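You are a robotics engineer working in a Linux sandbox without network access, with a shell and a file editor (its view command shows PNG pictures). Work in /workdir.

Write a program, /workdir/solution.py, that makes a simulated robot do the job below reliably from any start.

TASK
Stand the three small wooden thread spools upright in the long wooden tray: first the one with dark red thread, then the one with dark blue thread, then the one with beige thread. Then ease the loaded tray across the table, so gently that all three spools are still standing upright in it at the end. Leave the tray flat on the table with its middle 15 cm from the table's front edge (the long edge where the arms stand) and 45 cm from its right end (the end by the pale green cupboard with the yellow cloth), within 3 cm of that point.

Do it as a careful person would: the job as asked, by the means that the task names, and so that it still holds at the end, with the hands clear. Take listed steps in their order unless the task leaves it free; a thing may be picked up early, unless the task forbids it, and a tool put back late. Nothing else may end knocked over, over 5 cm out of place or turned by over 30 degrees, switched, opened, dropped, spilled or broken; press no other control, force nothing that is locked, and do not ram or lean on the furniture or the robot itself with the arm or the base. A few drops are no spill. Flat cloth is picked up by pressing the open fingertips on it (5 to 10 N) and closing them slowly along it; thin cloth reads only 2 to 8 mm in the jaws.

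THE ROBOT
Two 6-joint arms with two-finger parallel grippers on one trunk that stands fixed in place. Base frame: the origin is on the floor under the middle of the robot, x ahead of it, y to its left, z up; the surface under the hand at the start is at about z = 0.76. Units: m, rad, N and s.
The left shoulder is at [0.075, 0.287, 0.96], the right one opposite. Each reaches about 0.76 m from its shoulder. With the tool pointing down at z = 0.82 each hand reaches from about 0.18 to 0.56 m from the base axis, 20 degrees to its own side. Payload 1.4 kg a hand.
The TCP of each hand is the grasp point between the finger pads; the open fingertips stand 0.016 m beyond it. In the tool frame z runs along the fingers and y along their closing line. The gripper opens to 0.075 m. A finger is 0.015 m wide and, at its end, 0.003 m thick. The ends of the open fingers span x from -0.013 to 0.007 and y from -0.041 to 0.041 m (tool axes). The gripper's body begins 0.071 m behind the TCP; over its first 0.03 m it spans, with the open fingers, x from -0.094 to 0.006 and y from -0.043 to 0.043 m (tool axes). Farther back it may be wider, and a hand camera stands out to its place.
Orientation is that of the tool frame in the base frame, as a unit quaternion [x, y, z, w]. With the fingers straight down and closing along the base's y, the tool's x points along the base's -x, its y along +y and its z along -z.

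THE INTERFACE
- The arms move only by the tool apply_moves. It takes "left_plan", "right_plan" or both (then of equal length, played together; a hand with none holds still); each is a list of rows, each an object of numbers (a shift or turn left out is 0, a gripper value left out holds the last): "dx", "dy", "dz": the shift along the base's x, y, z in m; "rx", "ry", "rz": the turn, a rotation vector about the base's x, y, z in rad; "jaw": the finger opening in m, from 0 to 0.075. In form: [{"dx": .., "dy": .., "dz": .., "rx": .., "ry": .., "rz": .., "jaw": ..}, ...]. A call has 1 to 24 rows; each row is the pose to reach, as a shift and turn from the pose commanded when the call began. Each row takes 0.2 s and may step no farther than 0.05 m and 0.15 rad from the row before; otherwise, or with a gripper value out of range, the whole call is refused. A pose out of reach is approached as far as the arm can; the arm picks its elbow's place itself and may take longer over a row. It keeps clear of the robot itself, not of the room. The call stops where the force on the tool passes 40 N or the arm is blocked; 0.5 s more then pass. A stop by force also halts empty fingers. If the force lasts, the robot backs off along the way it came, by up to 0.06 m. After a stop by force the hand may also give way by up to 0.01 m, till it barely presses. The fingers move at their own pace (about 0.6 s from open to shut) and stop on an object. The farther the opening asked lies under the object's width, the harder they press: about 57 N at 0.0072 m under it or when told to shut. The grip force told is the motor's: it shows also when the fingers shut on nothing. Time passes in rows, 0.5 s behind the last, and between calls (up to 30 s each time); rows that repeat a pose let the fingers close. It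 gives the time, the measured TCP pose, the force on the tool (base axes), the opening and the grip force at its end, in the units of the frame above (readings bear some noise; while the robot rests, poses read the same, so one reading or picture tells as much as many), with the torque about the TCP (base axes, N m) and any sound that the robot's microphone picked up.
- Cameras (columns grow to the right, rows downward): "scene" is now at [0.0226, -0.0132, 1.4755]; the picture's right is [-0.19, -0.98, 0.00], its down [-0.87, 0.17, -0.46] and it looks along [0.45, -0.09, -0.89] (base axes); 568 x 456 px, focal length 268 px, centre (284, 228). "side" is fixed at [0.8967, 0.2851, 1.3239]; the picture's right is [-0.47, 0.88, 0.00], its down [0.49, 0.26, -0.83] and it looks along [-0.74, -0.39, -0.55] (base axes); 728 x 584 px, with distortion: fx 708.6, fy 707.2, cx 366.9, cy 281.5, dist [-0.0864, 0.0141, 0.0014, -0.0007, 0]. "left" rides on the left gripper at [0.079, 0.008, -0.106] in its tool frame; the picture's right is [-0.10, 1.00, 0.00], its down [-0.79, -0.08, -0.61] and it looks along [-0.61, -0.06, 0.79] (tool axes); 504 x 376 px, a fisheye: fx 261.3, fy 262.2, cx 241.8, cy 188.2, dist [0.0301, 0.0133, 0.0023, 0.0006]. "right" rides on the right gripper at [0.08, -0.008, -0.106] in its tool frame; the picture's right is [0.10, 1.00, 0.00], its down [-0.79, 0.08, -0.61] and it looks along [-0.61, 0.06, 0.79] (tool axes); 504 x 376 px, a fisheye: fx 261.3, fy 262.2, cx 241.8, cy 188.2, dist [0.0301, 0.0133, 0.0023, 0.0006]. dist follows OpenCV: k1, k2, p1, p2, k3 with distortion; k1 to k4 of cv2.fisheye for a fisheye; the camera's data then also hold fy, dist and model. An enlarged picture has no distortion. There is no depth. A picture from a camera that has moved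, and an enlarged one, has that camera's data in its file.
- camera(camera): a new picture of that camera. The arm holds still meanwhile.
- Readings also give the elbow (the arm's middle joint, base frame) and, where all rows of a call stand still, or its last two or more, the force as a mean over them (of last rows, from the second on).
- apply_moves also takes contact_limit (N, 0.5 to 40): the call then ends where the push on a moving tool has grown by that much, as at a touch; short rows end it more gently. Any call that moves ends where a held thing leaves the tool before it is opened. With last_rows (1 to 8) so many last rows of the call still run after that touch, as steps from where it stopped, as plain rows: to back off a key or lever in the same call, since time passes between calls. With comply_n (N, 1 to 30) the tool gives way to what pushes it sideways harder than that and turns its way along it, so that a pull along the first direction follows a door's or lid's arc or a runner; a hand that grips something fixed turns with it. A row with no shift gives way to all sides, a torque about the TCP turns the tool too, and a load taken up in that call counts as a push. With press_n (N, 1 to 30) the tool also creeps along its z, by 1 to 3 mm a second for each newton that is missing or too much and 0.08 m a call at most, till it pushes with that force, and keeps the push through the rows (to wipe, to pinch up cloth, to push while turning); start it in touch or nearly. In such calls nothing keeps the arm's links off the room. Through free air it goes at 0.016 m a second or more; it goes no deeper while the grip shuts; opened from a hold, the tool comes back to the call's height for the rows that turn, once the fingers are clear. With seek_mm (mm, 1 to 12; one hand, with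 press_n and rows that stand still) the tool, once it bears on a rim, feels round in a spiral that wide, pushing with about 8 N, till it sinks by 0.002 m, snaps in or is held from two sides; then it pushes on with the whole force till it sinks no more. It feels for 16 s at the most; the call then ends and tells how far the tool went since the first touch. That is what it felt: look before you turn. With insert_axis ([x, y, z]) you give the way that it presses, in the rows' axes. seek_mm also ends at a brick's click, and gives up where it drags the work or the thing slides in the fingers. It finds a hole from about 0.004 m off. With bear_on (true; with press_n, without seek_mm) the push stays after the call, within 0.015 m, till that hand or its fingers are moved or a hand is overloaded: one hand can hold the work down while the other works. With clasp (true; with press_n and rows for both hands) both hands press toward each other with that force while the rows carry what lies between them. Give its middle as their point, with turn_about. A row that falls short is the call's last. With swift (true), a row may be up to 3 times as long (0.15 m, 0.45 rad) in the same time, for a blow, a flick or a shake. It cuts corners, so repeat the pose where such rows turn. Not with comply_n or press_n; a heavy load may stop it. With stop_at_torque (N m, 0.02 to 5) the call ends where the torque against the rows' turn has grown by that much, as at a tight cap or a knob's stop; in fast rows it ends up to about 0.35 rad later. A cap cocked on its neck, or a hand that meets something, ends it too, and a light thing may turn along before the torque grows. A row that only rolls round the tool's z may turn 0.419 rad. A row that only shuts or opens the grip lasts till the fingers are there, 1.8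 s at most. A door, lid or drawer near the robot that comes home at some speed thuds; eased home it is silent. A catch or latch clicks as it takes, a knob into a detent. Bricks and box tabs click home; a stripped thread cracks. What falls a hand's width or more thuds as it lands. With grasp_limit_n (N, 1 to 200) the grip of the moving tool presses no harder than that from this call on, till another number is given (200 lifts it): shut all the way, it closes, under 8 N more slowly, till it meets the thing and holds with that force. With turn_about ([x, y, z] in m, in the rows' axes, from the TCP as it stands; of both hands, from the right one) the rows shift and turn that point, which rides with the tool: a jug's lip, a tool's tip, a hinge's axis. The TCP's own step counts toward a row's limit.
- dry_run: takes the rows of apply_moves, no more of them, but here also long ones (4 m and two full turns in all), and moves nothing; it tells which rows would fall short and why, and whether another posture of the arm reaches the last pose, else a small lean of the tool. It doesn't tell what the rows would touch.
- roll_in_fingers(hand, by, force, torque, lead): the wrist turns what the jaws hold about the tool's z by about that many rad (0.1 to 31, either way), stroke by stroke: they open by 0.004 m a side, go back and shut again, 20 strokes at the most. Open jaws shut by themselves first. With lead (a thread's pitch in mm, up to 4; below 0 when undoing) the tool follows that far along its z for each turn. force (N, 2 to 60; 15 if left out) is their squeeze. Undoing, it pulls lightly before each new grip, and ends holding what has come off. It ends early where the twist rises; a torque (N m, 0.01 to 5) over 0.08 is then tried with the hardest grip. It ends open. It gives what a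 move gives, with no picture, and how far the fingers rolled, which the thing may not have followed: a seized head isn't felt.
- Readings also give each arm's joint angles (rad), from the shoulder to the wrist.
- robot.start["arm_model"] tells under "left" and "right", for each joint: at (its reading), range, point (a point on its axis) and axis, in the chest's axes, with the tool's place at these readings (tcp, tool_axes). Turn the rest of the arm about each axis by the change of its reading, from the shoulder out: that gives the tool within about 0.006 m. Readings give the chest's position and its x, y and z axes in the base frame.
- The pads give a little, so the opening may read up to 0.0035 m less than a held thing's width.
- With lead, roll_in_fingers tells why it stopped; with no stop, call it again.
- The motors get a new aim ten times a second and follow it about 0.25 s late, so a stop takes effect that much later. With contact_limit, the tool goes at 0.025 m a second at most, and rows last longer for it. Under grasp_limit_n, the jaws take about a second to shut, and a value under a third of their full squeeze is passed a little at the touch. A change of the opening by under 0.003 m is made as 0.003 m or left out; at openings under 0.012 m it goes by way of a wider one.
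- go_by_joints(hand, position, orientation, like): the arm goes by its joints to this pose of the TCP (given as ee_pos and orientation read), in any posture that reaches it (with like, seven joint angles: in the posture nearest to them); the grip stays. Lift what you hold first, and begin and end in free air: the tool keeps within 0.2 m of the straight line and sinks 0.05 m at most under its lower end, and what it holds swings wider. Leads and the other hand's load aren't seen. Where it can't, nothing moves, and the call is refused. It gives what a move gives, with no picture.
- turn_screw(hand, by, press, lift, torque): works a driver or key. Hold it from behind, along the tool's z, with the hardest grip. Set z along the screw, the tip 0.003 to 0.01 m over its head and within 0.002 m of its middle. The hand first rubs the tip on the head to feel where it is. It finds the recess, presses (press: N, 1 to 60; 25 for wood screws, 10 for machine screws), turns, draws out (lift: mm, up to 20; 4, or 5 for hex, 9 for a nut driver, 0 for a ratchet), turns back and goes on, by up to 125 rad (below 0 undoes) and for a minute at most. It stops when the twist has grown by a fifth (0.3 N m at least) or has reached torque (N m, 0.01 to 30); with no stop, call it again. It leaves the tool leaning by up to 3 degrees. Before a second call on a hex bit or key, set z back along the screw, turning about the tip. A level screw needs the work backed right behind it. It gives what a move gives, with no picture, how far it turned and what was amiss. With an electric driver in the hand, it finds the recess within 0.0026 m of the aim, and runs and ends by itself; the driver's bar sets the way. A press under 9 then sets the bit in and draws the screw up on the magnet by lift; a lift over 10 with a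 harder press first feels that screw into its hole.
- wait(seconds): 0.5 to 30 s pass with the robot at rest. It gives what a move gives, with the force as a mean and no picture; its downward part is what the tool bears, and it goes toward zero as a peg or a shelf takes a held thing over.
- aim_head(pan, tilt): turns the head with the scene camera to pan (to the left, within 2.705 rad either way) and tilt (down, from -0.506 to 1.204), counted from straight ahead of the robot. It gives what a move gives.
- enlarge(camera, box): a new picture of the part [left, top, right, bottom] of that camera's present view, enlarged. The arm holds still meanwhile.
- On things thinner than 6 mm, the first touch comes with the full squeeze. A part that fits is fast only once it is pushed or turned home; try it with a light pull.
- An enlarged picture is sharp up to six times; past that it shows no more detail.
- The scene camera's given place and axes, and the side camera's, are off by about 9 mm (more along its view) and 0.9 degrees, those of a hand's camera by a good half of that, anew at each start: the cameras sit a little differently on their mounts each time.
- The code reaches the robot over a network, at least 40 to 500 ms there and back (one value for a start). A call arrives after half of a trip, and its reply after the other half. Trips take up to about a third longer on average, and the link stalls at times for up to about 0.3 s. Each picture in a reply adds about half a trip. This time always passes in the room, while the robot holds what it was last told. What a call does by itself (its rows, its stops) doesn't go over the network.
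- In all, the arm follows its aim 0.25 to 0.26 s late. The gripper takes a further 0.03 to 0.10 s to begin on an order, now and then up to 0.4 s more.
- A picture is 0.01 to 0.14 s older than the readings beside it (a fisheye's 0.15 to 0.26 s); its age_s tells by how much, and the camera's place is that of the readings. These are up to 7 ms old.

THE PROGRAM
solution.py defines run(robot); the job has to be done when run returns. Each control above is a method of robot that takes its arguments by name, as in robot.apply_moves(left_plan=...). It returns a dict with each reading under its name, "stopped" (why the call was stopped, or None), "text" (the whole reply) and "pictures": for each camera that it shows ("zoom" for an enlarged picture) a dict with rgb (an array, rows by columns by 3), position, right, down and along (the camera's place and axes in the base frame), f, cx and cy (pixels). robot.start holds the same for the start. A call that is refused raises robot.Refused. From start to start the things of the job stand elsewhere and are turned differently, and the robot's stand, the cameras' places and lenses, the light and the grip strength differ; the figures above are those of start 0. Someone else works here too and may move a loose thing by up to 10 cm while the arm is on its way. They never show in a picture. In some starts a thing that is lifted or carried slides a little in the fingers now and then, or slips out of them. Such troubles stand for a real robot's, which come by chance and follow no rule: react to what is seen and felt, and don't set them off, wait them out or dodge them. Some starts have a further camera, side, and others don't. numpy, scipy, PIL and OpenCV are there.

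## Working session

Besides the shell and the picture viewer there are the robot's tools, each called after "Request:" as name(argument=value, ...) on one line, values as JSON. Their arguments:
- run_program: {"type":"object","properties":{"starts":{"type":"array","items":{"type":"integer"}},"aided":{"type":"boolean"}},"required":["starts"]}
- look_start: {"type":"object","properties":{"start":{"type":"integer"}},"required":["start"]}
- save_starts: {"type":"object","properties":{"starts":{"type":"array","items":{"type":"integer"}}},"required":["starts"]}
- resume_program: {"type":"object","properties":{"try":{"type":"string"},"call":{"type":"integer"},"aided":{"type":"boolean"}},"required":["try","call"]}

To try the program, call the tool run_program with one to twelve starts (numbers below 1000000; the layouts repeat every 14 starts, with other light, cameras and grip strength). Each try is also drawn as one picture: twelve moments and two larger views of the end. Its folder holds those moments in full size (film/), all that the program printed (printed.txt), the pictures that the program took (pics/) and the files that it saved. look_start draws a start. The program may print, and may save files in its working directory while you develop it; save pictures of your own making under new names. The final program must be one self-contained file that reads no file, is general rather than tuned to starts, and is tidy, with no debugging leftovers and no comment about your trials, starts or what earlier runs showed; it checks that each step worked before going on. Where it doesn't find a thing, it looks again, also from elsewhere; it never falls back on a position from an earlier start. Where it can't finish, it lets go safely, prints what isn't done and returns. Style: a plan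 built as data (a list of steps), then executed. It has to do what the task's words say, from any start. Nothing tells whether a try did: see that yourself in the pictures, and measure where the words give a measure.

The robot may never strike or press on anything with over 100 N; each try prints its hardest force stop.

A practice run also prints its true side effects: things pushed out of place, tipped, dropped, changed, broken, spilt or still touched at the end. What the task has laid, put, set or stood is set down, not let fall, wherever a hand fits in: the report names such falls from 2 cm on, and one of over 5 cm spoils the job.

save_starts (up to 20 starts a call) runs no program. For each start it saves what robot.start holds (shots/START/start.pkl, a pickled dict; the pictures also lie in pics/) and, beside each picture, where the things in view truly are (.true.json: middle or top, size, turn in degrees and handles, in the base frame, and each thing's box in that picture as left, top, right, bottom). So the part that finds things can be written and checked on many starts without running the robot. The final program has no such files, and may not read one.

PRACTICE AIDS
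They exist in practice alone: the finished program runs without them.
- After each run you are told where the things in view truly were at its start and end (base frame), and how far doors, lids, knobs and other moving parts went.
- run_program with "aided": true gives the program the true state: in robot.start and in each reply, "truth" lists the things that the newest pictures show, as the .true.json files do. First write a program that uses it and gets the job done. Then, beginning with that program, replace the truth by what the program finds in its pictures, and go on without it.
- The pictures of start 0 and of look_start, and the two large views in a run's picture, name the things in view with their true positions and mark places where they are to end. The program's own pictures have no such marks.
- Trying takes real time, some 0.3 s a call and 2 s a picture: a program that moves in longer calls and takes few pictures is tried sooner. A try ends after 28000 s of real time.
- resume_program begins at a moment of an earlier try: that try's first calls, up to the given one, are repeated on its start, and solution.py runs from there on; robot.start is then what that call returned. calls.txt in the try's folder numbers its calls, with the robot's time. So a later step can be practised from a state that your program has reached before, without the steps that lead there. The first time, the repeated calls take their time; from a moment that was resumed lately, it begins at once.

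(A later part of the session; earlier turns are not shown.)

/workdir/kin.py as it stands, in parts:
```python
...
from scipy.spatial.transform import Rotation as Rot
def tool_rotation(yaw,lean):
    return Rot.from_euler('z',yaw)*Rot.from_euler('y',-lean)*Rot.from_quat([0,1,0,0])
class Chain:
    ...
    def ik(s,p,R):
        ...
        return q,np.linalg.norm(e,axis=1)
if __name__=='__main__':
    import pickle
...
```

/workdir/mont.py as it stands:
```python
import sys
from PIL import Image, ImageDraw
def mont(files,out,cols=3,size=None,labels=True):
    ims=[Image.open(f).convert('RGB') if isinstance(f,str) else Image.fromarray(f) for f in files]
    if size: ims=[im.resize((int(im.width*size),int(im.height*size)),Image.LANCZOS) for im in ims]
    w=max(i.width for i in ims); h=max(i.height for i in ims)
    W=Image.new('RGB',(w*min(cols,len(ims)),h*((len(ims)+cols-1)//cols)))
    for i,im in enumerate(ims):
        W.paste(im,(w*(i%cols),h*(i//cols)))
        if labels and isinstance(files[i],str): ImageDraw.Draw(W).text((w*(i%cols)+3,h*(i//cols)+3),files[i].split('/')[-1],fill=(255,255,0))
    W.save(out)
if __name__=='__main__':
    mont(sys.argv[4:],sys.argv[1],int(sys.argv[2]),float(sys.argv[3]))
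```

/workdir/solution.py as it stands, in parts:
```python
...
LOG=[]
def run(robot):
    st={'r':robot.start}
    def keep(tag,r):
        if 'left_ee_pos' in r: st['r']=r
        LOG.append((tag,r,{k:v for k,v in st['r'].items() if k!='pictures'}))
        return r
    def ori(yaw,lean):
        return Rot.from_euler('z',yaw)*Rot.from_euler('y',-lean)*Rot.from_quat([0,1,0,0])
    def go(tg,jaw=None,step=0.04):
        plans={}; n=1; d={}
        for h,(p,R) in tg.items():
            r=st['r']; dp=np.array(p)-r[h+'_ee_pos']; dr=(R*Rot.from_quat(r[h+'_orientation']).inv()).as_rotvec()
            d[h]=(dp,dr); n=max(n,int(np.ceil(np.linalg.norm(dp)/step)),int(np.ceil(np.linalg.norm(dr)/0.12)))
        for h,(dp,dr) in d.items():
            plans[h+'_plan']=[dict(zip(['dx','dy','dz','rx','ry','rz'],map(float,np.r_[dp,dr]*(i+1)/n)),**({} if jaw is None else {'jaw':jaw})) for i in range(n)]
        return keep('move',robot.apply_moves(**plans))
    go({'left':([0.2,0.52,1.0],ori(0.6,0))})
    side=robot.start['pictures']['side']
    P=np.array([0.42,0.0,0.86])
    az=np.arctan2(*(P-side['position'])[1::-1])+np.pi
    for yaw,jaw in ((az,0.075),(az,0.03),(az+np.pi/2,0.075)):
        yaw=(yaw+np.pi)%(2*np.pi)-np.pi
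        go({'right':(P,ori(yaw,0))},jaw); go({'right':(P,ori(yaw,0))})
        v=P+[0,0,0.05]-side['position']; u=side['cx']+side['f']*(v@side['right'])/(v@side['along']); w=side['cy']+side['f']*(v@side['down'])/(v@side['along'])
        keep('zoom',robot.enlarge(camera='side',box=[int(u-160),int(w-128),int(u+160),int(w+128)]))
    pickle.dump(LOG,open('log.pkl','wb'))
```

View /tmp/a.png

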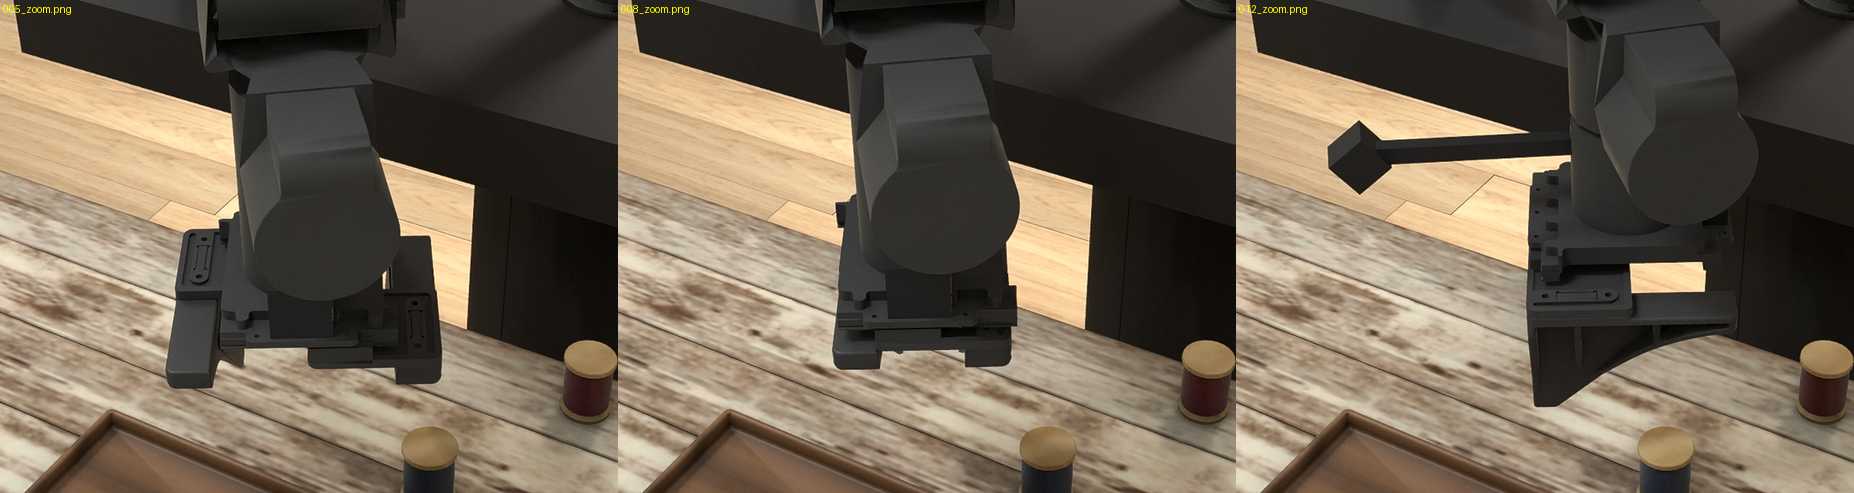

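```bash
cd /workdir; python3 - <<'E'
s=open('solution.py').read()
i=s.index("    az=np.arctan2")
s=s[:i]+'''    a=P-side['position']; a/=np.linalg.norm(a); z=np.array([0,0,-1.])+a*a[2]; z/=np.linalg.norm(z)
    for R,jaw in ((np.c_[a,np.cross(z,a),z],0.075),(np.c_[a,np.cross(z,a),z],0.02),(np.c_[np.cross(a,z),a,z],0.02)):
        R=Rot.from_matrix(R)
        go({'right':(P,R)},jaw); go({'right':(P,R)})
        v=P-0.04*z-side['position']; u=side['cx']+side['f']*(v@side['right'])/(v@side['along']); w=side['cy']+side['f']*(v@side['down'])/(v@side['along'])
        keep('zoom',robot.enlarge(camera='side',box=[int(u-160),int(w-128),int(u+160),int(w+128)]))
    pickle.dump(LOG,open('log.pkl','wb'))
'''
open('solution.py','w').write(s)
E
```

```text
(no output)
```

Request:
run_program(starts=[0])

```text
start 0: the program ran to its end; ended at 14 s after 10 calls; force stops 0; side effects: none; picture: runs/004_start0/film.png
truly, at the start (base frame, m): wooden thread spool middle [0.302, 0.116, 0.78], turned 17.0 degrees; work tray top [0.504, 0.009, 0.764], turned -90.0 degrees; wooden thread spool middle [0.412, 0.065, 0.78], turned -11.0 degrees; wooden thread spool middle [0.286, -0.077, 0.78], turned -73.0 degrees; wooden work tray middle [0.504, 0.009, 0.767], turned -90.0 degrees; craft table front strip top [0.4, 0.25, 0.76], turned -90.0 degrees; flat glue brush middle [0.608, -0.085, 0.764], turned 73.0 degrees; felt-faced presser middle [0.68, -0.135, 0.792], turned -90.0 degrees; craft heat tool middle [0.63, -0.331, 0.786], turned -90.0 degrees; navy backing disc middle [0.612, 0.109, 0.761], turned -90.0 degrees; lid middle [0.725, -0.055, 0.83], turned -90.0 degrees
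truly, at the end (base frame, m): wooden thread spool middle [0.302, 0.116, 0.78], turned 17.0 degrees; work tray top [0.504, 0.009, 0.764], turned -90.0 degrees; wooden thread spool middle [0.412, 0.065, 0.78], turned -11.0 degrees; wooden thread spool middle [0.286, -0.077, 0.78], turned -73.0 degrees; wooden work tray middle [0.504, 0.009, 0.767], turned -90.0 degrees; craft table front strip top [0.4, 0.25, 0.76], turned -90.0 degrees; flat glue brush middle [0.608, -0.085, 0.764], turned 73.0 degrees; navy backing disc middle [0.612, 0.109, 0.761], turned -90.0 degrees; felt-faced presser middle [0.68, -0.135, 0.792], turned -90.0 degrees; ink-stained scrap paper middle [0.653, 0.165, 0.76], its own corners [[0.58, 0.248, 0.76], [0.579, 0.082, 0.763], [0.725, 0.082, 0.76], [0.726, 0.248, 0.763]], 100% lying open; lid middle [0.725, -0.055, 0.83], turned -90.0 degrees; decoupage glue jar middle [0.725, -0.055, 0.796], turned -90.0 degrees; ochre-inked charm middle [0.611, 0.247, 0.764], turned -52.0 degrees; rose pendant middle [0.719, -0.22, 0.761], turned -82.0 degrees; cork ring middle [0.81, -0.005, 0.766], turned -90.0 degrees; craft heat tool middle [0.63, -0.331, 0.786], turned -90.0 degrees
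```

```bash
cd /workdir; python3 - <<'E'
import pickle,numpy as np,cv2
from scipy.spatial.transform import Rotation as Rot
from mont import mont
L=pickle.load(open('runs/004_start0/log.pkl','rb'))
ims=[]
for tag,r,st in L:
    if tag!='zoom': continue
    p=r['pictures']['zoom']; R=Rot.from_quat(st['right_orientation']).as_matrix(); t=np.array(st['right_ee_pos'])
    k=len(ims); ax=1 if k<2 else 0
    u,v=np.meshgrid(np.arange(-0.12,0.12,0.0004),np.arange(-0.16,0.05,0.0004))
    P=t+u[...,None]*R[:,ax]+v[...,None]*R[:,2]
    d=P-p['position']; z=d@p['along']
    im=cv2.remap(p['rgb'],(p['cx']+p['f']*(d@p['right'])/z).astype('f4'),(p['cy']+p['f']*(d@p['down'])/z).astype('f4'),1)
    im=(255*(im/255.)**0.7).astype('u1')
    im[::25,::3]=(0,255,0); im[::3,::25]=(0,255,0); im[400]=(255,0,0); im[:,300]=(255,0,0)
    ims.append(im)
mont(ims,'/tmp/a.png')
E
```

```text
(no output)
```

View /tmp/a.png

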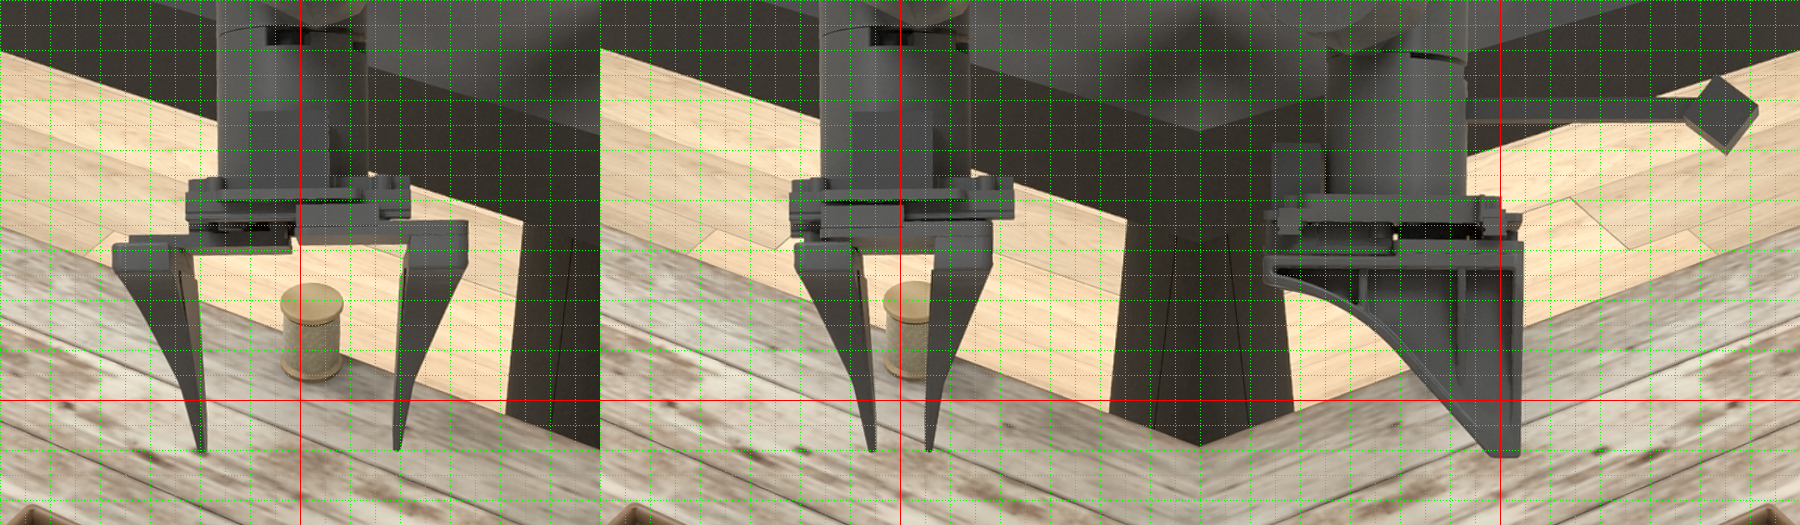

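```bash
mkdir -p /workdir/dev; cd /workdir/dev; cat > logwrap.py <<'E'


# ---- development harness (not part of the final program) ----
import pickle as _pickle
class _Rec:
    def __init__(s, robot):
        s._r = robot; s.start = robot.start; s.Refused = robot.Refused
        s.log = [('start', {}, robot.start)]
    def __getattr__(s, name):
        f = getattr(s._r, name)
        def call(**kw):
            r = f(**kw); s.log.append((name, kw, r)); return r
        return call
_run = run
def run(robot):
    rec = _Rec(robot)
    try:
        _run(rec)
    finally:
        import cv2 as _cv
        out = []
        for n, kw, r in rec.log:
            r = dict(r)
            if r.get('pictures'):
                r['pictures'] = {c: dict(p, rgb=_cv.imencode('.png', p['rgb'])[1]) for c, p in r['pictures'].items()}
            out.append((n, kw, r))
        _pickle.dump(out, open('log.pkl', 'wb'))
E
cat > aided.py <<'E'
import itertools
import numpy as np
from scipy.spatial.transform import Rotation as Rot
exec_kin = None
KIN
TABLE_Z=0.76
def gripper_points(jaw):
    pts=[]
    for z,x0,th in ((0.016,-0.004,0.003),(0.0,-0.018,0.006),(-0.02,-0.036,0.011),(-0.04,-0.056,0.018),(-0.052,-0.094,0.023)):
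        for x in np.linspace(x0,0.007,2+int((0.007-x0)/0.015)):
            for y in (jaw/2,jaw/2+th):
                pts+= [(x,y,z),(x,-y,z)]
    pts+=[(0.088,0,-0.095),(0.1,0,-0.11)]
    return np.array(pts)
def run(robot):
    st={'r':robot.start}
    chains={h:Chain(robot.start['arm_model'][h],np.array(robot.start['chest position'])) for h in ('left','right')}
    def call(name,**kw):
        r=getattr(robot,name)(**kw)
        if 'left_ee_pos' in r: st['r']=r
        if r.get('truth'): st['truth']=r['truth']
        if r['stopped']: print('STOP',r['stopped'])
        return r
    def go(tg,jaw=None,step=0.035,**opt):
        plans={}; n=1; d={}
        for h,(p,R) in tg.items():
            r=st['r']; dp=np.array(p)-r[h+'_ee_pos']; dr=(R*Rot.from_quat(r[h+'_orientation']).inv()).as_rotvec()
            d[h]=(dp,dr); n=max(n,min(24,int(np.ceil(np.linalg.norm(dp)/step))),int(np.ceil(np.linalg.norm(dr)/0.12)))
        for h,(dp,dr) in d.items():
            plans[h+'_plan']=[dict(zip(['dx','dy','dz','rx','ry','rz'],map(float,np.r_[dp,dr]*(i+1)/n)),**({} if jaw is None else {'jaw':jaw})) for i in range(n)]
        r=call('apply_moves',**plans,**opt)
        for h,(p,R) in tg.items(): print(f"{r['time']:6.1f} {h} to {np.round(p,3)} err {np.round(1000*(r[h+'_ee_pos']-np.array(p)),1)} F {r[h+'_contact_force']} w {r[h+'_grip_width']}")
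        return r
    def grip(h,jaw,**opt):
        r=call('apply_moves',**{h+'_plan':[{'jaw':jaw}]},**opt); print('   grip',r[h+'_grip_width'],r[h+'_grip_force'],r[h+'_ee_pos'],r[h+'_contact_force']); return r
    def shot(h,zoom=True):
        call('camera',camera=h)
        if zoom: call('enlarge',camera=h,box=[130,50,354,274])
    PARK={'left':([0.17,0.52,0.98],tool_rotation(0.9,0.2)),'right':([0.17,-0.52,0.98],tool_rotation(-0.9,0.2))}
    def head():
        p=call('camera',camera='scene')['pictures']['scene']
        def box(P):
            d=np.array(P)-p['position']; u=p['cx']+p['f']*(d@p['right'])/(d@p['along']); v=p['cy']+p['f']*(d@p['down'])/(d@p['along'])
            return [max(0,int(u.min())),max(0,int(v.min())),min(567,int(u.max())),min(455,int(v.max()))]
        call('enlarge',camera='scene',box=box([[0.24,0.36,0.76],[0.24,-0.28,0.76],[0.72,0,0.76]]))
        return box
    def things():
        T=st['truth']
        return sorted([np.array(t['centre']) for t in T if 'spool' in t['name']],key=lambda c:-c[1]),[t for t in T if t['name']=='wooden work tray'][0]
    go(PARK); call('aim_head',pan=0.0,tilt=1.05); box=head()
    call('enlarge',camera='scene',box=box([[0.2,-0.2,0.76],[0.2,-0.7,0.76],[0.75,-0.4,0.76]]))
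    for k in range(3):
        call('camera',camera='scene')
        sp,tray=things()
        tc=np.array(tray['centre'])
        out=[s for s in sp if s[2]<0.782]
        if not out: break
        c=out[0]; others=[s for s in sp if s is not c]
        slot=np.array([tc[0],tc[1]+0.068*(1-k),0.764+0.026]); g=np.array([c[0],c[1],0.76+0.026])
        best=None
        for h in chains:
            ch=chains[h]; az=lambda p: np.arctan2(*(p-ch.point[0])[1::-1])
            for lean,dy in itertools.product((22,30,38),(0,20,-20,40,-40,60,-60)):
                R1=tool_rotation(az(g)+np.radians(dy),np.radians(lean)); R2=tool_rotation(az(slot),np.radians(lean))
                q,e=ch.ik(np.array([g,g+[0,0,0.1],slot,slot+[0,0,0.06]]),np.array([R1.as_matrix()]*2+[R2.as_matrix()]*2))
                if e.max()>1e-3 or q[:,2].min()<0.6: continue
                P=g+R1.apply(gripper_points(0.075)); P=P[P[:,2]<0.815]
                cl=min([np.linalg.norm(P[:,:2]-o[:2],axis=1).min()-0.0155 for o in others]+[0.025])
                cost=(lean-22)/10+abs(dy)/40+(0.025-cl)*200+max(0,1.2-q[:,2].min())
                if best is None or cost<best[0]: best=(cost,h,R1,R2,lean,dy,cl)
        print('plan',best[0],best[1],best[4:]); _,h,R1,R2=best[:4]
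        go({h:(g+[0,0,0.12],R1)}); shot(h)
        go({h:(g+[0,0,0.05],R1)},step=0.02); shot(h)
        go({h:(g,R1)},step=0.012); go({h:(g,R1)}); shot(h)
        grip(h,0.0,grasp_limit_n=20); shot(h)
        go({h:(g+[0,0,0.03],R1)},step=0.01); shot(h,False)
        go({h:(slot+[0,0,0.026],R2)},step=0.02); shot(h); call('camera',camera='scene')
        go({h:(slot+[0,0,-0.008],R2)},step=0.005); shot(h)
        grip(h,0.055); shot(h,False)
        go({h:(slot+[0,0,0.08],R2)},step=0.015); shot(h)
        go({h:(slot+[-0.05,0,0.14],R2)},jaw=0.075); go({h:PARK[h]})
    head()
    sp,tray=things(); tc=np.array(tray['centre'])
    strip=[t for t in st['truth'] if 'strip' in t['name']][0]['top']
    d=np.array([strip[0]+0.02-tc[0],strip[1]-0.35-tc[1],0])
    g=np.array([tc[0]-0.015,tc[1]-0.1325,0.76+0.022]); h='right'; ch=chains[h]
    for lean in (22,30,38,45):
        R=tool_rotation(0,np.radians(lean)); q,e=ch.ik(np.array([g,g+[0,0,0.06]]),np.array([R.as_matrix()]*2))
        if e.max()<1e-3 and q[:,2].min()>0.6: break
    print('lean',lean)
    go({h:(g+[0,0,0.1],R)}); shot(h,False)
    go({h:(g+[0,0,0.04],R)},step=0.02); shot(h)
    go({h:(g,R)},step=0.008,jaw=0.04); shot(h)
    grip(h,0.0,grasp_limit_n=20); shot(h); call('camera',camera='scene'); print(things())
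    go({h:(g+d/2,R)},step=0.006); call('camera',camera='scene'); print(things())
    go({h:(g+d,R)},step=0.006); shot(h); call('camera',camera='scene'); print(things())
    grip(h,0.03)
    go({h:(g+d+[0,0,0.1],R)},step=0.015); go({h:PARK[h]}); head(); print(things(),'goal',tc+d)
E
python3 - <<'E'
k=open('../kin.py').read(); k=k[k.index('def tool_rotation'):k.index("if __name__")]
open('../solution.py','w').write(open('aided.py').read().replace('KIN',k)+open('logwrap.py').read())
E
```

```text
(no output)
```

Request:
run_program(starts=[0,10], aided=true)

```text
start 0: the program ran to its end; ended at 132 s after 120 calls; force stops 0; side effects: none; picture: runs/005_start0/film.png
truly, at the start (base frame, m): wooden thread spool middle [0.302, 0.116, 0.78], turned 17.0 degrees; work tray top [0.504, 0.009, 0.764], turned -90.0 degrees; wooden thread spool middle [0.412, 0.065, 0.78], turned -11.0 degrees; wooden thread spool middle [0.286, -0.077, 0.78], turned -73.0 degrees; wooden work tray middle [0.504, 0.009, 0.767], turned -90.0 degrees; craft table front strip top [0.4, 0.25, 0.76], turned -90.0 degrees; flat glue brush middle [0.608, -0.085, 0.764], turned 73.0 degrees; felt-faced presser middle [0.68, -0.135, 0.792], turned -90.0 degrees; craft heat tool middle [0.63, -0.331, 0.786], turned -90.0 degrees; navy backing disc middle [0.612, 0.109, 0.761], turned -90.0 degrees; lid middle [0.725, -0.055, 0.83], turned -90.0 degrees
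truly, at the end (base frame, m): wooden thread spool middle [0.432, -0.033, 0.784], turned 25.0 degrees; work tray top [0.426, -0.099, 0.764], turned -92.0 degrees; wooden thread spool middle [0.43, -0.099, 0.784], turned -20.0 degrees; wooden thread spool middle [0.429, -0.165, 0.784], turned -91.0 degrees; wooden work tray middle [0.426, -0.099, 0.767], turned -92.0 degrees; craft table front strip top [0.4, 0.25, 0.76], turned -90.0 degrees
truly, parts that move: heat tool switch slides from 0 (shut) to 10 (open) mm: 0 at the start, 0 to 0 on the way, 0 at the end
] w 0.075
  80.1 right to [ 0.286 -0.077  0.786] err [-1.7 -1.1 -3.5] F [1.6, 1.3, 0.3] w 0.075
   grip 0.0303 16.0 [0.2848, -0.0778, 0.7825] [-0.9, -0.3, 0.3]
  87.0 right to [ 0.286 -0.077  0.816] err [-3.5 -2.5 -5.6] F [0.3, 0.5, -3.0] w 0.0301
  90.4 right to [ 0.504 -0.059  0.816] err [1.3 3.4 9.5] F [-8.1, -4.1, -0.1] w 0.0301
  93.8 right to [ 0.504 -0.059  0.782] err [2.4 1.2 4.7] F [-6.9, -3.4, 2.0] w 0.0301
   grip 0.0552 0.0 [0.5065, -0.0573, 0.7872] [1.5, 1.7, 0.2]
  98.1 right to [ 0.504 -0.059  0.87 ] err [ -4.7  -4.2 -19.4] F [-5.1, -3.0, -1.6] w 0.0552
 100.0 right to [ 0.454 -0.059  0.93 ] err [5.  1.9 4.7] F [0.1, -1.0, -1.1] w 0.075
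 103.9 right to [ 0.17 -0.52  0.98] err [-1.  -0.2  5.8] F [-0.9, 5.7, -3.6] w 0.075
lean 22
 108.2 right to [ 0.489 -0.124  0.882] err [-0.5 -0.7  1.5] F [-8.7, -3.9, -1.1] w 0.075
 110.0 right to [ 0.489 -0.124  0.822] err [2.7 1.6 3.8] F [3.3, 0.8, 1.7] w 0.075
 113.0 right to [ 0.489 -0.124  0.782] err [-0.5  0.5 -0.4] F [-7.5, -3.7, 3.3] w 0.042
   grip 0.0046 24.5 [0.4896, -0.1219, 0.7823] [-3.0, -2.1, 0.9]
([array([0.508, 0.074, 0.784]), array([0.508, 0.009, 0.784]), array([ 0.509, -0.057,  0.784])], {'name': 'wooden work tray', 'centre': [0.504, 0.009, 0.767], 'size': [0.27, 0.11, 0.014], 'yaw': -90.0, 'tilt': 0, 'foot_top_z': [0.76, 0.774]})
 120.7 right to [ 0.447 -0.178  0.782] err [ 7.8  4.  -0.4] F [4.4, 2.6, 0.9] w 0.0046
([array([0.478, 0.024, 0.784]), array([ 0.476, -0.042,  0.784]), array([ 0.475, -0.108,  0.784])], {'name': 'wooden work tray', 'centre': [0.472, -0.042, 0.767], 'size': [0.27, 0.11, 0.014], 'yaw': -91.0, 'tilt': 0, 'foot_top_z': [0.76, 0.774]})
 124.3 right to [ 0.405 -0.232  0.782] err [ 2.3 -1.8 -0.8] F [0.2, 3.5, 1.6] w 0.0046
([array([ 0.432, -0.036,  0.784]), array([ 0.43 , -0.102,  0.784]), array([ 0.429, -0.167,  0.784])], {'name': 'wooden work tray', 'centre': [0.426, -0.102, 0.767], 'size': [0.27, 0.11, 0.014], 'yaw': -92.0, 'tilt': 0, 'foot_top_z': [0.76, 0.774]})
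   grip 0.0297 0.2 [0.4053, -0.2358, 0.7807] [2.4, 1.1, 1.3]
 128.5 right to [ 0.405 -0.232  0.882] err [-13.8  -5.4  -9.4] F [1.4, 1.0, -2.6] w 0.0297
 131.4 right to [ 0.17 -0.52  0.98] err [1.4 3.5 2.5] F [-1.3, 6.5, -3.6] w 0.0297
([array([ 0.432, -0.033,  0.784]), array([ 0.43 , -0.099,  0.784]), array([ 0.429, -0.165,  0.784])], {'name': 'wooden work tray', 'centre': [0.426, -0.099, 0.767], 'size': [0.27, 0.11, 0.014], 'yaw': -92.0, 'tilt': 0, 'foot_top_z': [0.76, 0.774]}) goal [ 0.42  -0.1    0.767]

start 10: the program ran to its end; ended at 154 s after 120 calls; force stops 0; side effects: none; picture: runs/005_start10/film.png
truly, at the start (base frame, m): wooden thread spool middle [0.448, 0.196, 0.78], turned 69.0 degrees; work tray top [0.579, 0.106, 0.764], turned -90.0 degrees; wooden thread spool middle [0.475, 0.085, 0.78], turned -156.0 degrees; wooden thread spool middle [0.415, -0.116, 0.78], turned 94.0 degrees; wooden work tray middle [0.579, 0.106, 0.767], turned -90.0 degrees; craft table front strip top [0.5, 0.3, 0.76], turned -90.0 degrees; flat glue brush middle [0.708, -0.035, 0.764], turned 73.0 degrees
truly, at the end (base frame, m): wooden thread spool middle [0.528, 0.022, 0.784], turned 65.0 degrees; work tray top [0.518, -0.049, 0.764], turned -91.0 degrees; wooden thread spool middle [0.521, -0.051, 0.784], turned -151.0 degrees; wooden thread spool middle [0.521, -0.12, 0.784], turned 113.0 degrees; wooden work tray middle [0.518, -0.049, 0.767], turned -91.0 degrees; craft table front strip top [0.5, 0.3, 0.76], turned -90.0 degrees
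truly, parts that move: heat tool switch slides from 0 (shut) to 10 (open) mm: 0 at the start, 0 to 0 on the way, 0 at the end
6 -0.4] F [-2.9, 3.7, 3.7] w 0.0745
  92.2 left to [ 0.415 -0.116  0.786] err [-0.5 -0.9 -0.4] F [-0.2, 0.2, 2.2] w 0.0745
   grip 0.0296 16.2 [0.4146, -0.1166, 0.7849] [-0.3, 1.7, 2.2]
  99.7 left to [ 0.415 -0.116  0.816] err [ -4.9   5.4 -19.2] F [4.4, -5.5, -1.9] w 0.0296
 103.5 left to [0.579 0.038 0.816] err [ 1.5 -5.4 16.8] F [-13.6, 6.5, -0.6] w 0.0296
 107.9 left to [0.579 0.038 0.782] err [ 1.8 -1.9  4.4] F [-3.0, 1.4, 3.2] w 0.0296
   grip 0.0548 0.1 [0.581, 0.0364, 0.7866] [-2.7, 0.5, 1.8]
 112.6 left to [0.579 0.038 0.87 ] err [ -3.6   3.4 -21.5] F [-2.7, 1.1, -1.6] w 0.0548
 115.1 left to [0.529 0.038 0.93 ] err [ 3.5 -0.6  6.1] F [-1.5, 0.8, -1.0] w 0.0748
 119.7 left to [0.17 0.52 0.98] err [-1.9 -2.3  5.6] F [-2.0, -5.4, -2.6] w 0.0748
lean 30
 125.2 right to [ 0.564 -0.027  0.882] err [2.4 0.7 6.1] F [1.0, -0.4, 0.8] w 0.0751
 127.5 right to [ 0.564 -0.027  0.822] err [ 0.5 -0.2  2.3] F [-7.5, -6.2, 2.1] w 0.0751
 130.4 right to [ 0.564 -0.027  0.782] err [0.9 0.6 1.1] F [0.5, -0.5, 2.0] w 0.04
   grip 0.0043 23.7 [0.5658, -0.0257, 0.7812] [4.4, 2.2, 2.4]
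([array([0.585, 0.174, 0.784]), array([0.582, 0.105, 0.784]), array([0.583, 0.037, 0.784])], {'name': 'wooden work tray', 'centre': [0.58, 0.106, 0.767], 'size': [0.27, 0.11, 0.014], 'yaw': -91.0, 'tilt': 0, 'foot_top_z': [0.76, 0.774]})
 140.4 right to [ 0.534 -0.104  0.782] err [ 6.   8.  -1.6] F [8.3, 5.1, 0.5] w 0.0043
([array([0.56 , 0.105, 0.784]), array([0.557, 0.036, 0.784]), array([ 0.557, -0.033,  0.784])], {'name': 'wooden work tray', 'centre': [0.555, 0.037, 0.767], 'size': [0.27, 0.11, 0.014], 'yaw': -91.0, 'tilt': 0, 'foot_top_z': [0.76, 0.774]})
 144.9 right to [ 0.505 -0.182  0.782] err [-0.3 -2.  -2.2] F [5.5, 3.2, -0.3] w 0.0043
([array([0.528, 0.021, 0.784]), array([ 0.521, -0.052,  0.784]), array([ 0.521, -0.121,  0.784])], {'name': 'wooden work tray', 'centre': [0.519, -0.051, 0.767], 'size': [0.27, 0.11, 0.014], 'yaw': -91.0, 'tilt': 0, 'foot_top_z': [0.76, 0.774]})
   grip 0.0304 0.1 [0.5048, -0.19, 0.7796] [1.1, 0.4, -0.4]
 149.6 right to [ 0.505 -0.182  0.882] err [-11.1  -4.1 -11. ] F [1.4, -0.6, -2.6] w 0.0304
 153.2 right to [ 0.17 -0.52  0.98] err [0.6 2.9 7. ] F [-1.8, 4.0, -4.1] w 0.0304
([array([0.528, 0.022, 0.784]), array([ 0.521, -0.051,  0.784]), array([ 0.521, -0.12 ,  0.784])], {'name': 'wooden work tray', 'centre': [0.518, -0.049, 0.767], 'size': [0.27, 0.11, 0.014], 'yaw': -91.0, 'tilt': 0, 'foot_top_z': [0.76, 0.774]}) goal [ 0.52  -0.05   0.767]
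```

```bash
cd /workdir; head -32 runs/005_start10/printed.txt | cut -c1-150; cd runs/005_start10/pics; ls | grep png | tr '\n' ' '; python3 /workdir/mont.py /tmp/a.png 5 0.75 $(ls *.png | sed -n '9,23p')
```

```text
   3.5 left to [0.17 0.52 0.98] err [ 0.5 -0.1  0.9] F [2.1, 2.5, 2.5] w 0.0751
   3.5 right to [ 0.17 -0.52  0.98] err [-2.   2.1 -1. ] F [-0.7, 4.6, -2.5] w 0.0751
plan 0.2309309703225071 left (22, 0, 0.025)
  10.5 left to [0.448 0.196 0.906] err [-4.9  2.6 -0.9] F [-6.9, 1.7, -1.8] w 0.0751
  13.2 left to [0.448 0.196 0.836] err [ 6.1 -1.9  6. ] F [0.9, -0.6, 2.1] w 0.0751
  16.0 left to [0.448 0.196 0.786] err [ 0.7 -1.4 -0.3] F [-0.2, 0.5, 2.0] w 0.0751
  17.0 left to [0.448 0.196 0.786] err [-0.6  0.  -1.3] F [-1.8, 0.1, 1.1] w 0.0751
   grip 0.0299 16.2 [0.4471, 0.1961, 0.7841] [-0.3, -0.4, 1.5]
  24.9 left to [0.448 0.196 0.816] err [ -5.3   1.8 -10.9] F [-4.3, 0.7, -2.0] w 0.0299
  27.5 left to [0.579 0.174 0.816] err [ 3.  -2.2 10.7] F [-12.5, 2.4, -0.2] w 0.0299
  31.6 left to [0.579 0.174 0.782] err [ 3.5 -0.8  6.3] F [-3.2, 0.7, 3.0] w 0.0296
   grip 0.0548 0.0 [0.5826, 0.1734, 0.7885] [-2.2, 0.7, 3.0]
  36.3 left to [0.579 0.174 0.87 ] err [ -6.6   2.2 -22.9] F [-2.8, 0.9, -2.7] w 0.0548
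  38.7 left to [0.529 0.174 0.93 ] err [7.3 0.1 8. ] F [12.1, -2.0, 1.7] w 0.0748
  42.5 left to [0.17 0.52 0.98] err [-3.1 -1.8  4.1] F [-1.1, -3.3, -2.7] w 0.0748
plan 0.4825718768695948 left (22, 0, 0.025)
  47.2 left to [0.475 0.085 0.906] err [-0.3  3.2  2.6] F [-8.4, 4.6, -2.3] w 0.0748
  49.8 left to [0.475 0.085 0.836] err [ 2.2 -1.5  4.3] F [2.9, -0.9, 2.8] w 0.0748
  52.6 left to [0.475 0.085 0.786] err [ 0.3 -0.9  0.8] F [-0.6, 0.5, 1.6] w 0.0748
  53.6 left to [0.475 0.085 0.786] err [ 0.6  0.3 -0.1] F [-2.9, 0.9, 2.5] w 0.0748
   grip 0.0296 16.0 [0.4751, 0.0843, 0.7855] [0.2, 0.5, 1.3]
  61.7 left to [0.475 0.085 0.816] err [ -6.1   3.  -14.4] F [0.8, 1.0, -1.8] w 0.0296
  64.1 left to [0.579 0.106 0.816] err [ 2.6 -3.7 12.9] F [-13.8, 5.5, -0.3] w 0.0296
  68.3 left to [0.579 0.106 0.782] err [ 2.  -1.6  7.7] F [-8.9, 2.9, 2.2] w 0.0296
   grip 0.0545 0.2 [0.5807, 0.1032, 0.7904] [-1.5, 0.7, 0.4]
  73.9 left to [0.579 0.106 0.87 ] err [ -1.8   2.4 -16.8] F [-8.4, 2.8, -2.5] w 0.0545
  76.2 left to [0.529 0.106 0.93 ] err [ 1.4  2.4 -2.8] F [11.3, -4.9, 3.0] w 0.0745
  80.2 left to [0.17 0.52 0.98] err [-1.1 -1.1  4.3] F [-0.7, -3.0, -0.3] w 0.0745
plan 1.1700715193957691 left (30, 0, 0.025)
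  85.7 left to [ 0.415 -0.116  0.906] err [1.2 3.7 6. ] F [-8.6, 9.7, -2.9] w 0.0745
  88.5 left to [ 0.415 -0.116  0.836] err [ 2.8 -2.5  5. ] F [0.2, -0.7, 2.1] w 0.0745
  91.2 left to [ 0.415 -0.116  0.786] err [ 0.  -0.6 -0.4] F [-2.9, 3.7, 3.7] w 0.0745
000_left.png 000_right.png 000_scene.png 000_side.png 003_scene.png 004_zoom.png 005_zoom.png 006_scene.png 008_left.png 009_zoom.png 012_left.png 013_zoom.png 016_left.png 017_zoom.png 020_left.png 021_zoom.png 023_left.png 026_left.png 027_zoom.png 028_scene.png 030_left.png 031_zoom.png 033_left.png 036_left.png 037_zoom.png 041_scene.png 043_left.png 044_zoom.png 047_left.png 048_zoom.png 052_left.png 053_zoom.png 055_left.png 057_zoom.png 059_left.png 062_left.png 063_zoom.png 064_scene.png 066_left.png 067_zoom.png 070_left.png 072_left.png 073_zoom.png 077_scene.png 080_left.png 081_zoom.png 083_left.png 084_zoom.png 088_left.png 089_zoom.png 092_left.png 093_zoom.png 095_left.png 098_left.png 099_zoom.png 100_scene.png 102_left.png 103_zoom.png 105_left.png 108_left.png 109_zoom.png 113_scene.png 114_zoom.png 116_right.png 119_right.png 120_zoom.png 122_right.png 123_zoom.png 126_right.png 127_zoom.png 128_scene.png 130_scene.png 132_right.png 133_zoom.png 134_scene.png 138_scene.png 139_zoom.png 
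```

View /tmp/a.png

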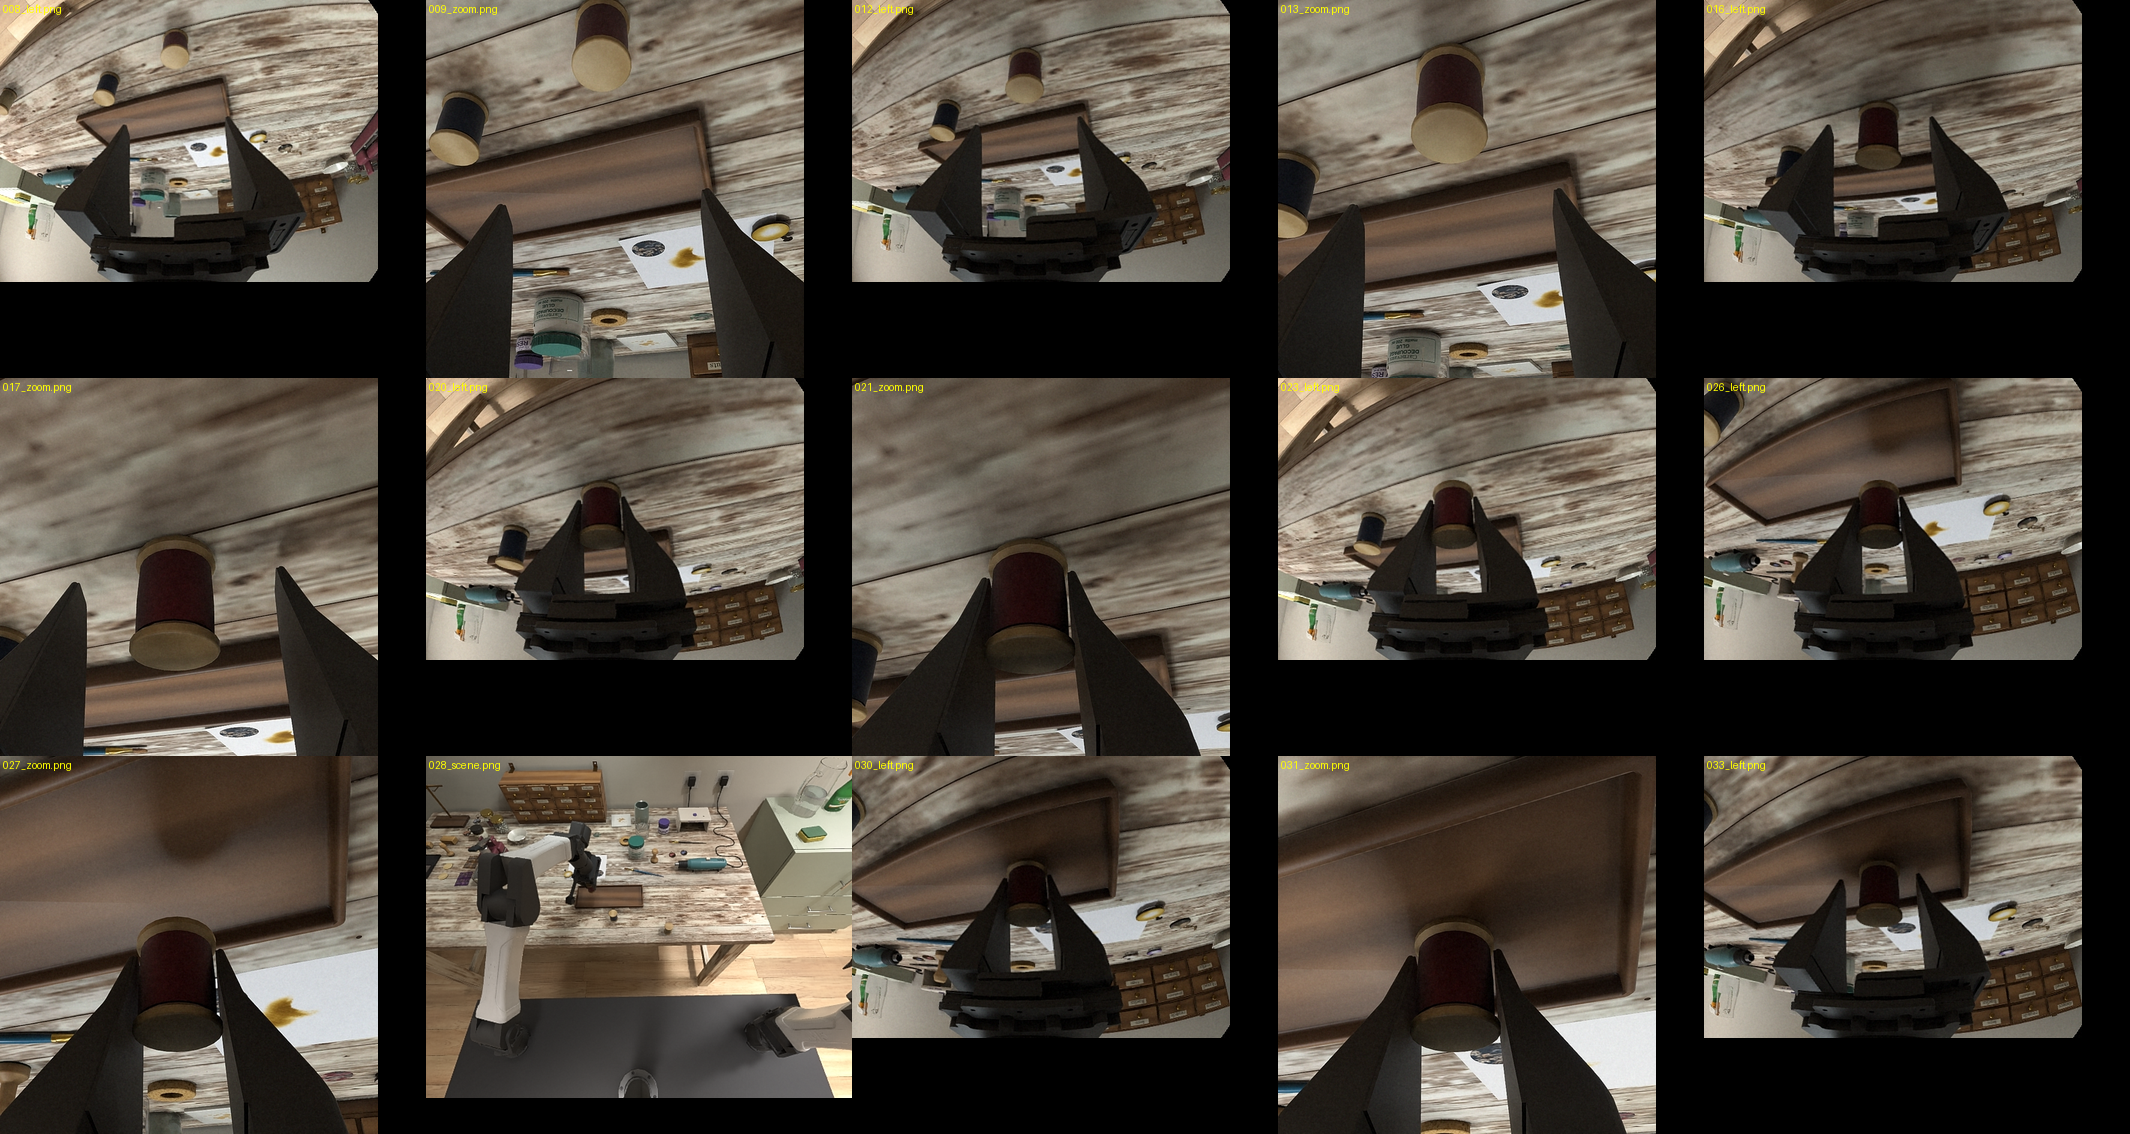

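```bash
cd /workdir/dev; cat >> logwrap.py <<'E'
_out = open('out.txt', 'w')
def print(*a, _p=print, **k):
    _p(*a, file=_out, flush=True, **k)
E
python3 - <<'E'
k=open('../kin.py').read(); k=k[k.index('def tool_rotation'):k.index("if __name__")]
open('../solution.py','w').write(open('aided.py').read().replace('KIN',k)+open('logwrap.py').read())
E
df -h /workdir | tail -1; du -sh ../runs/005_start0
```

```text
/dev/vda        252G  1.6G   80G   2% /
52M	../runs/005_start0
```

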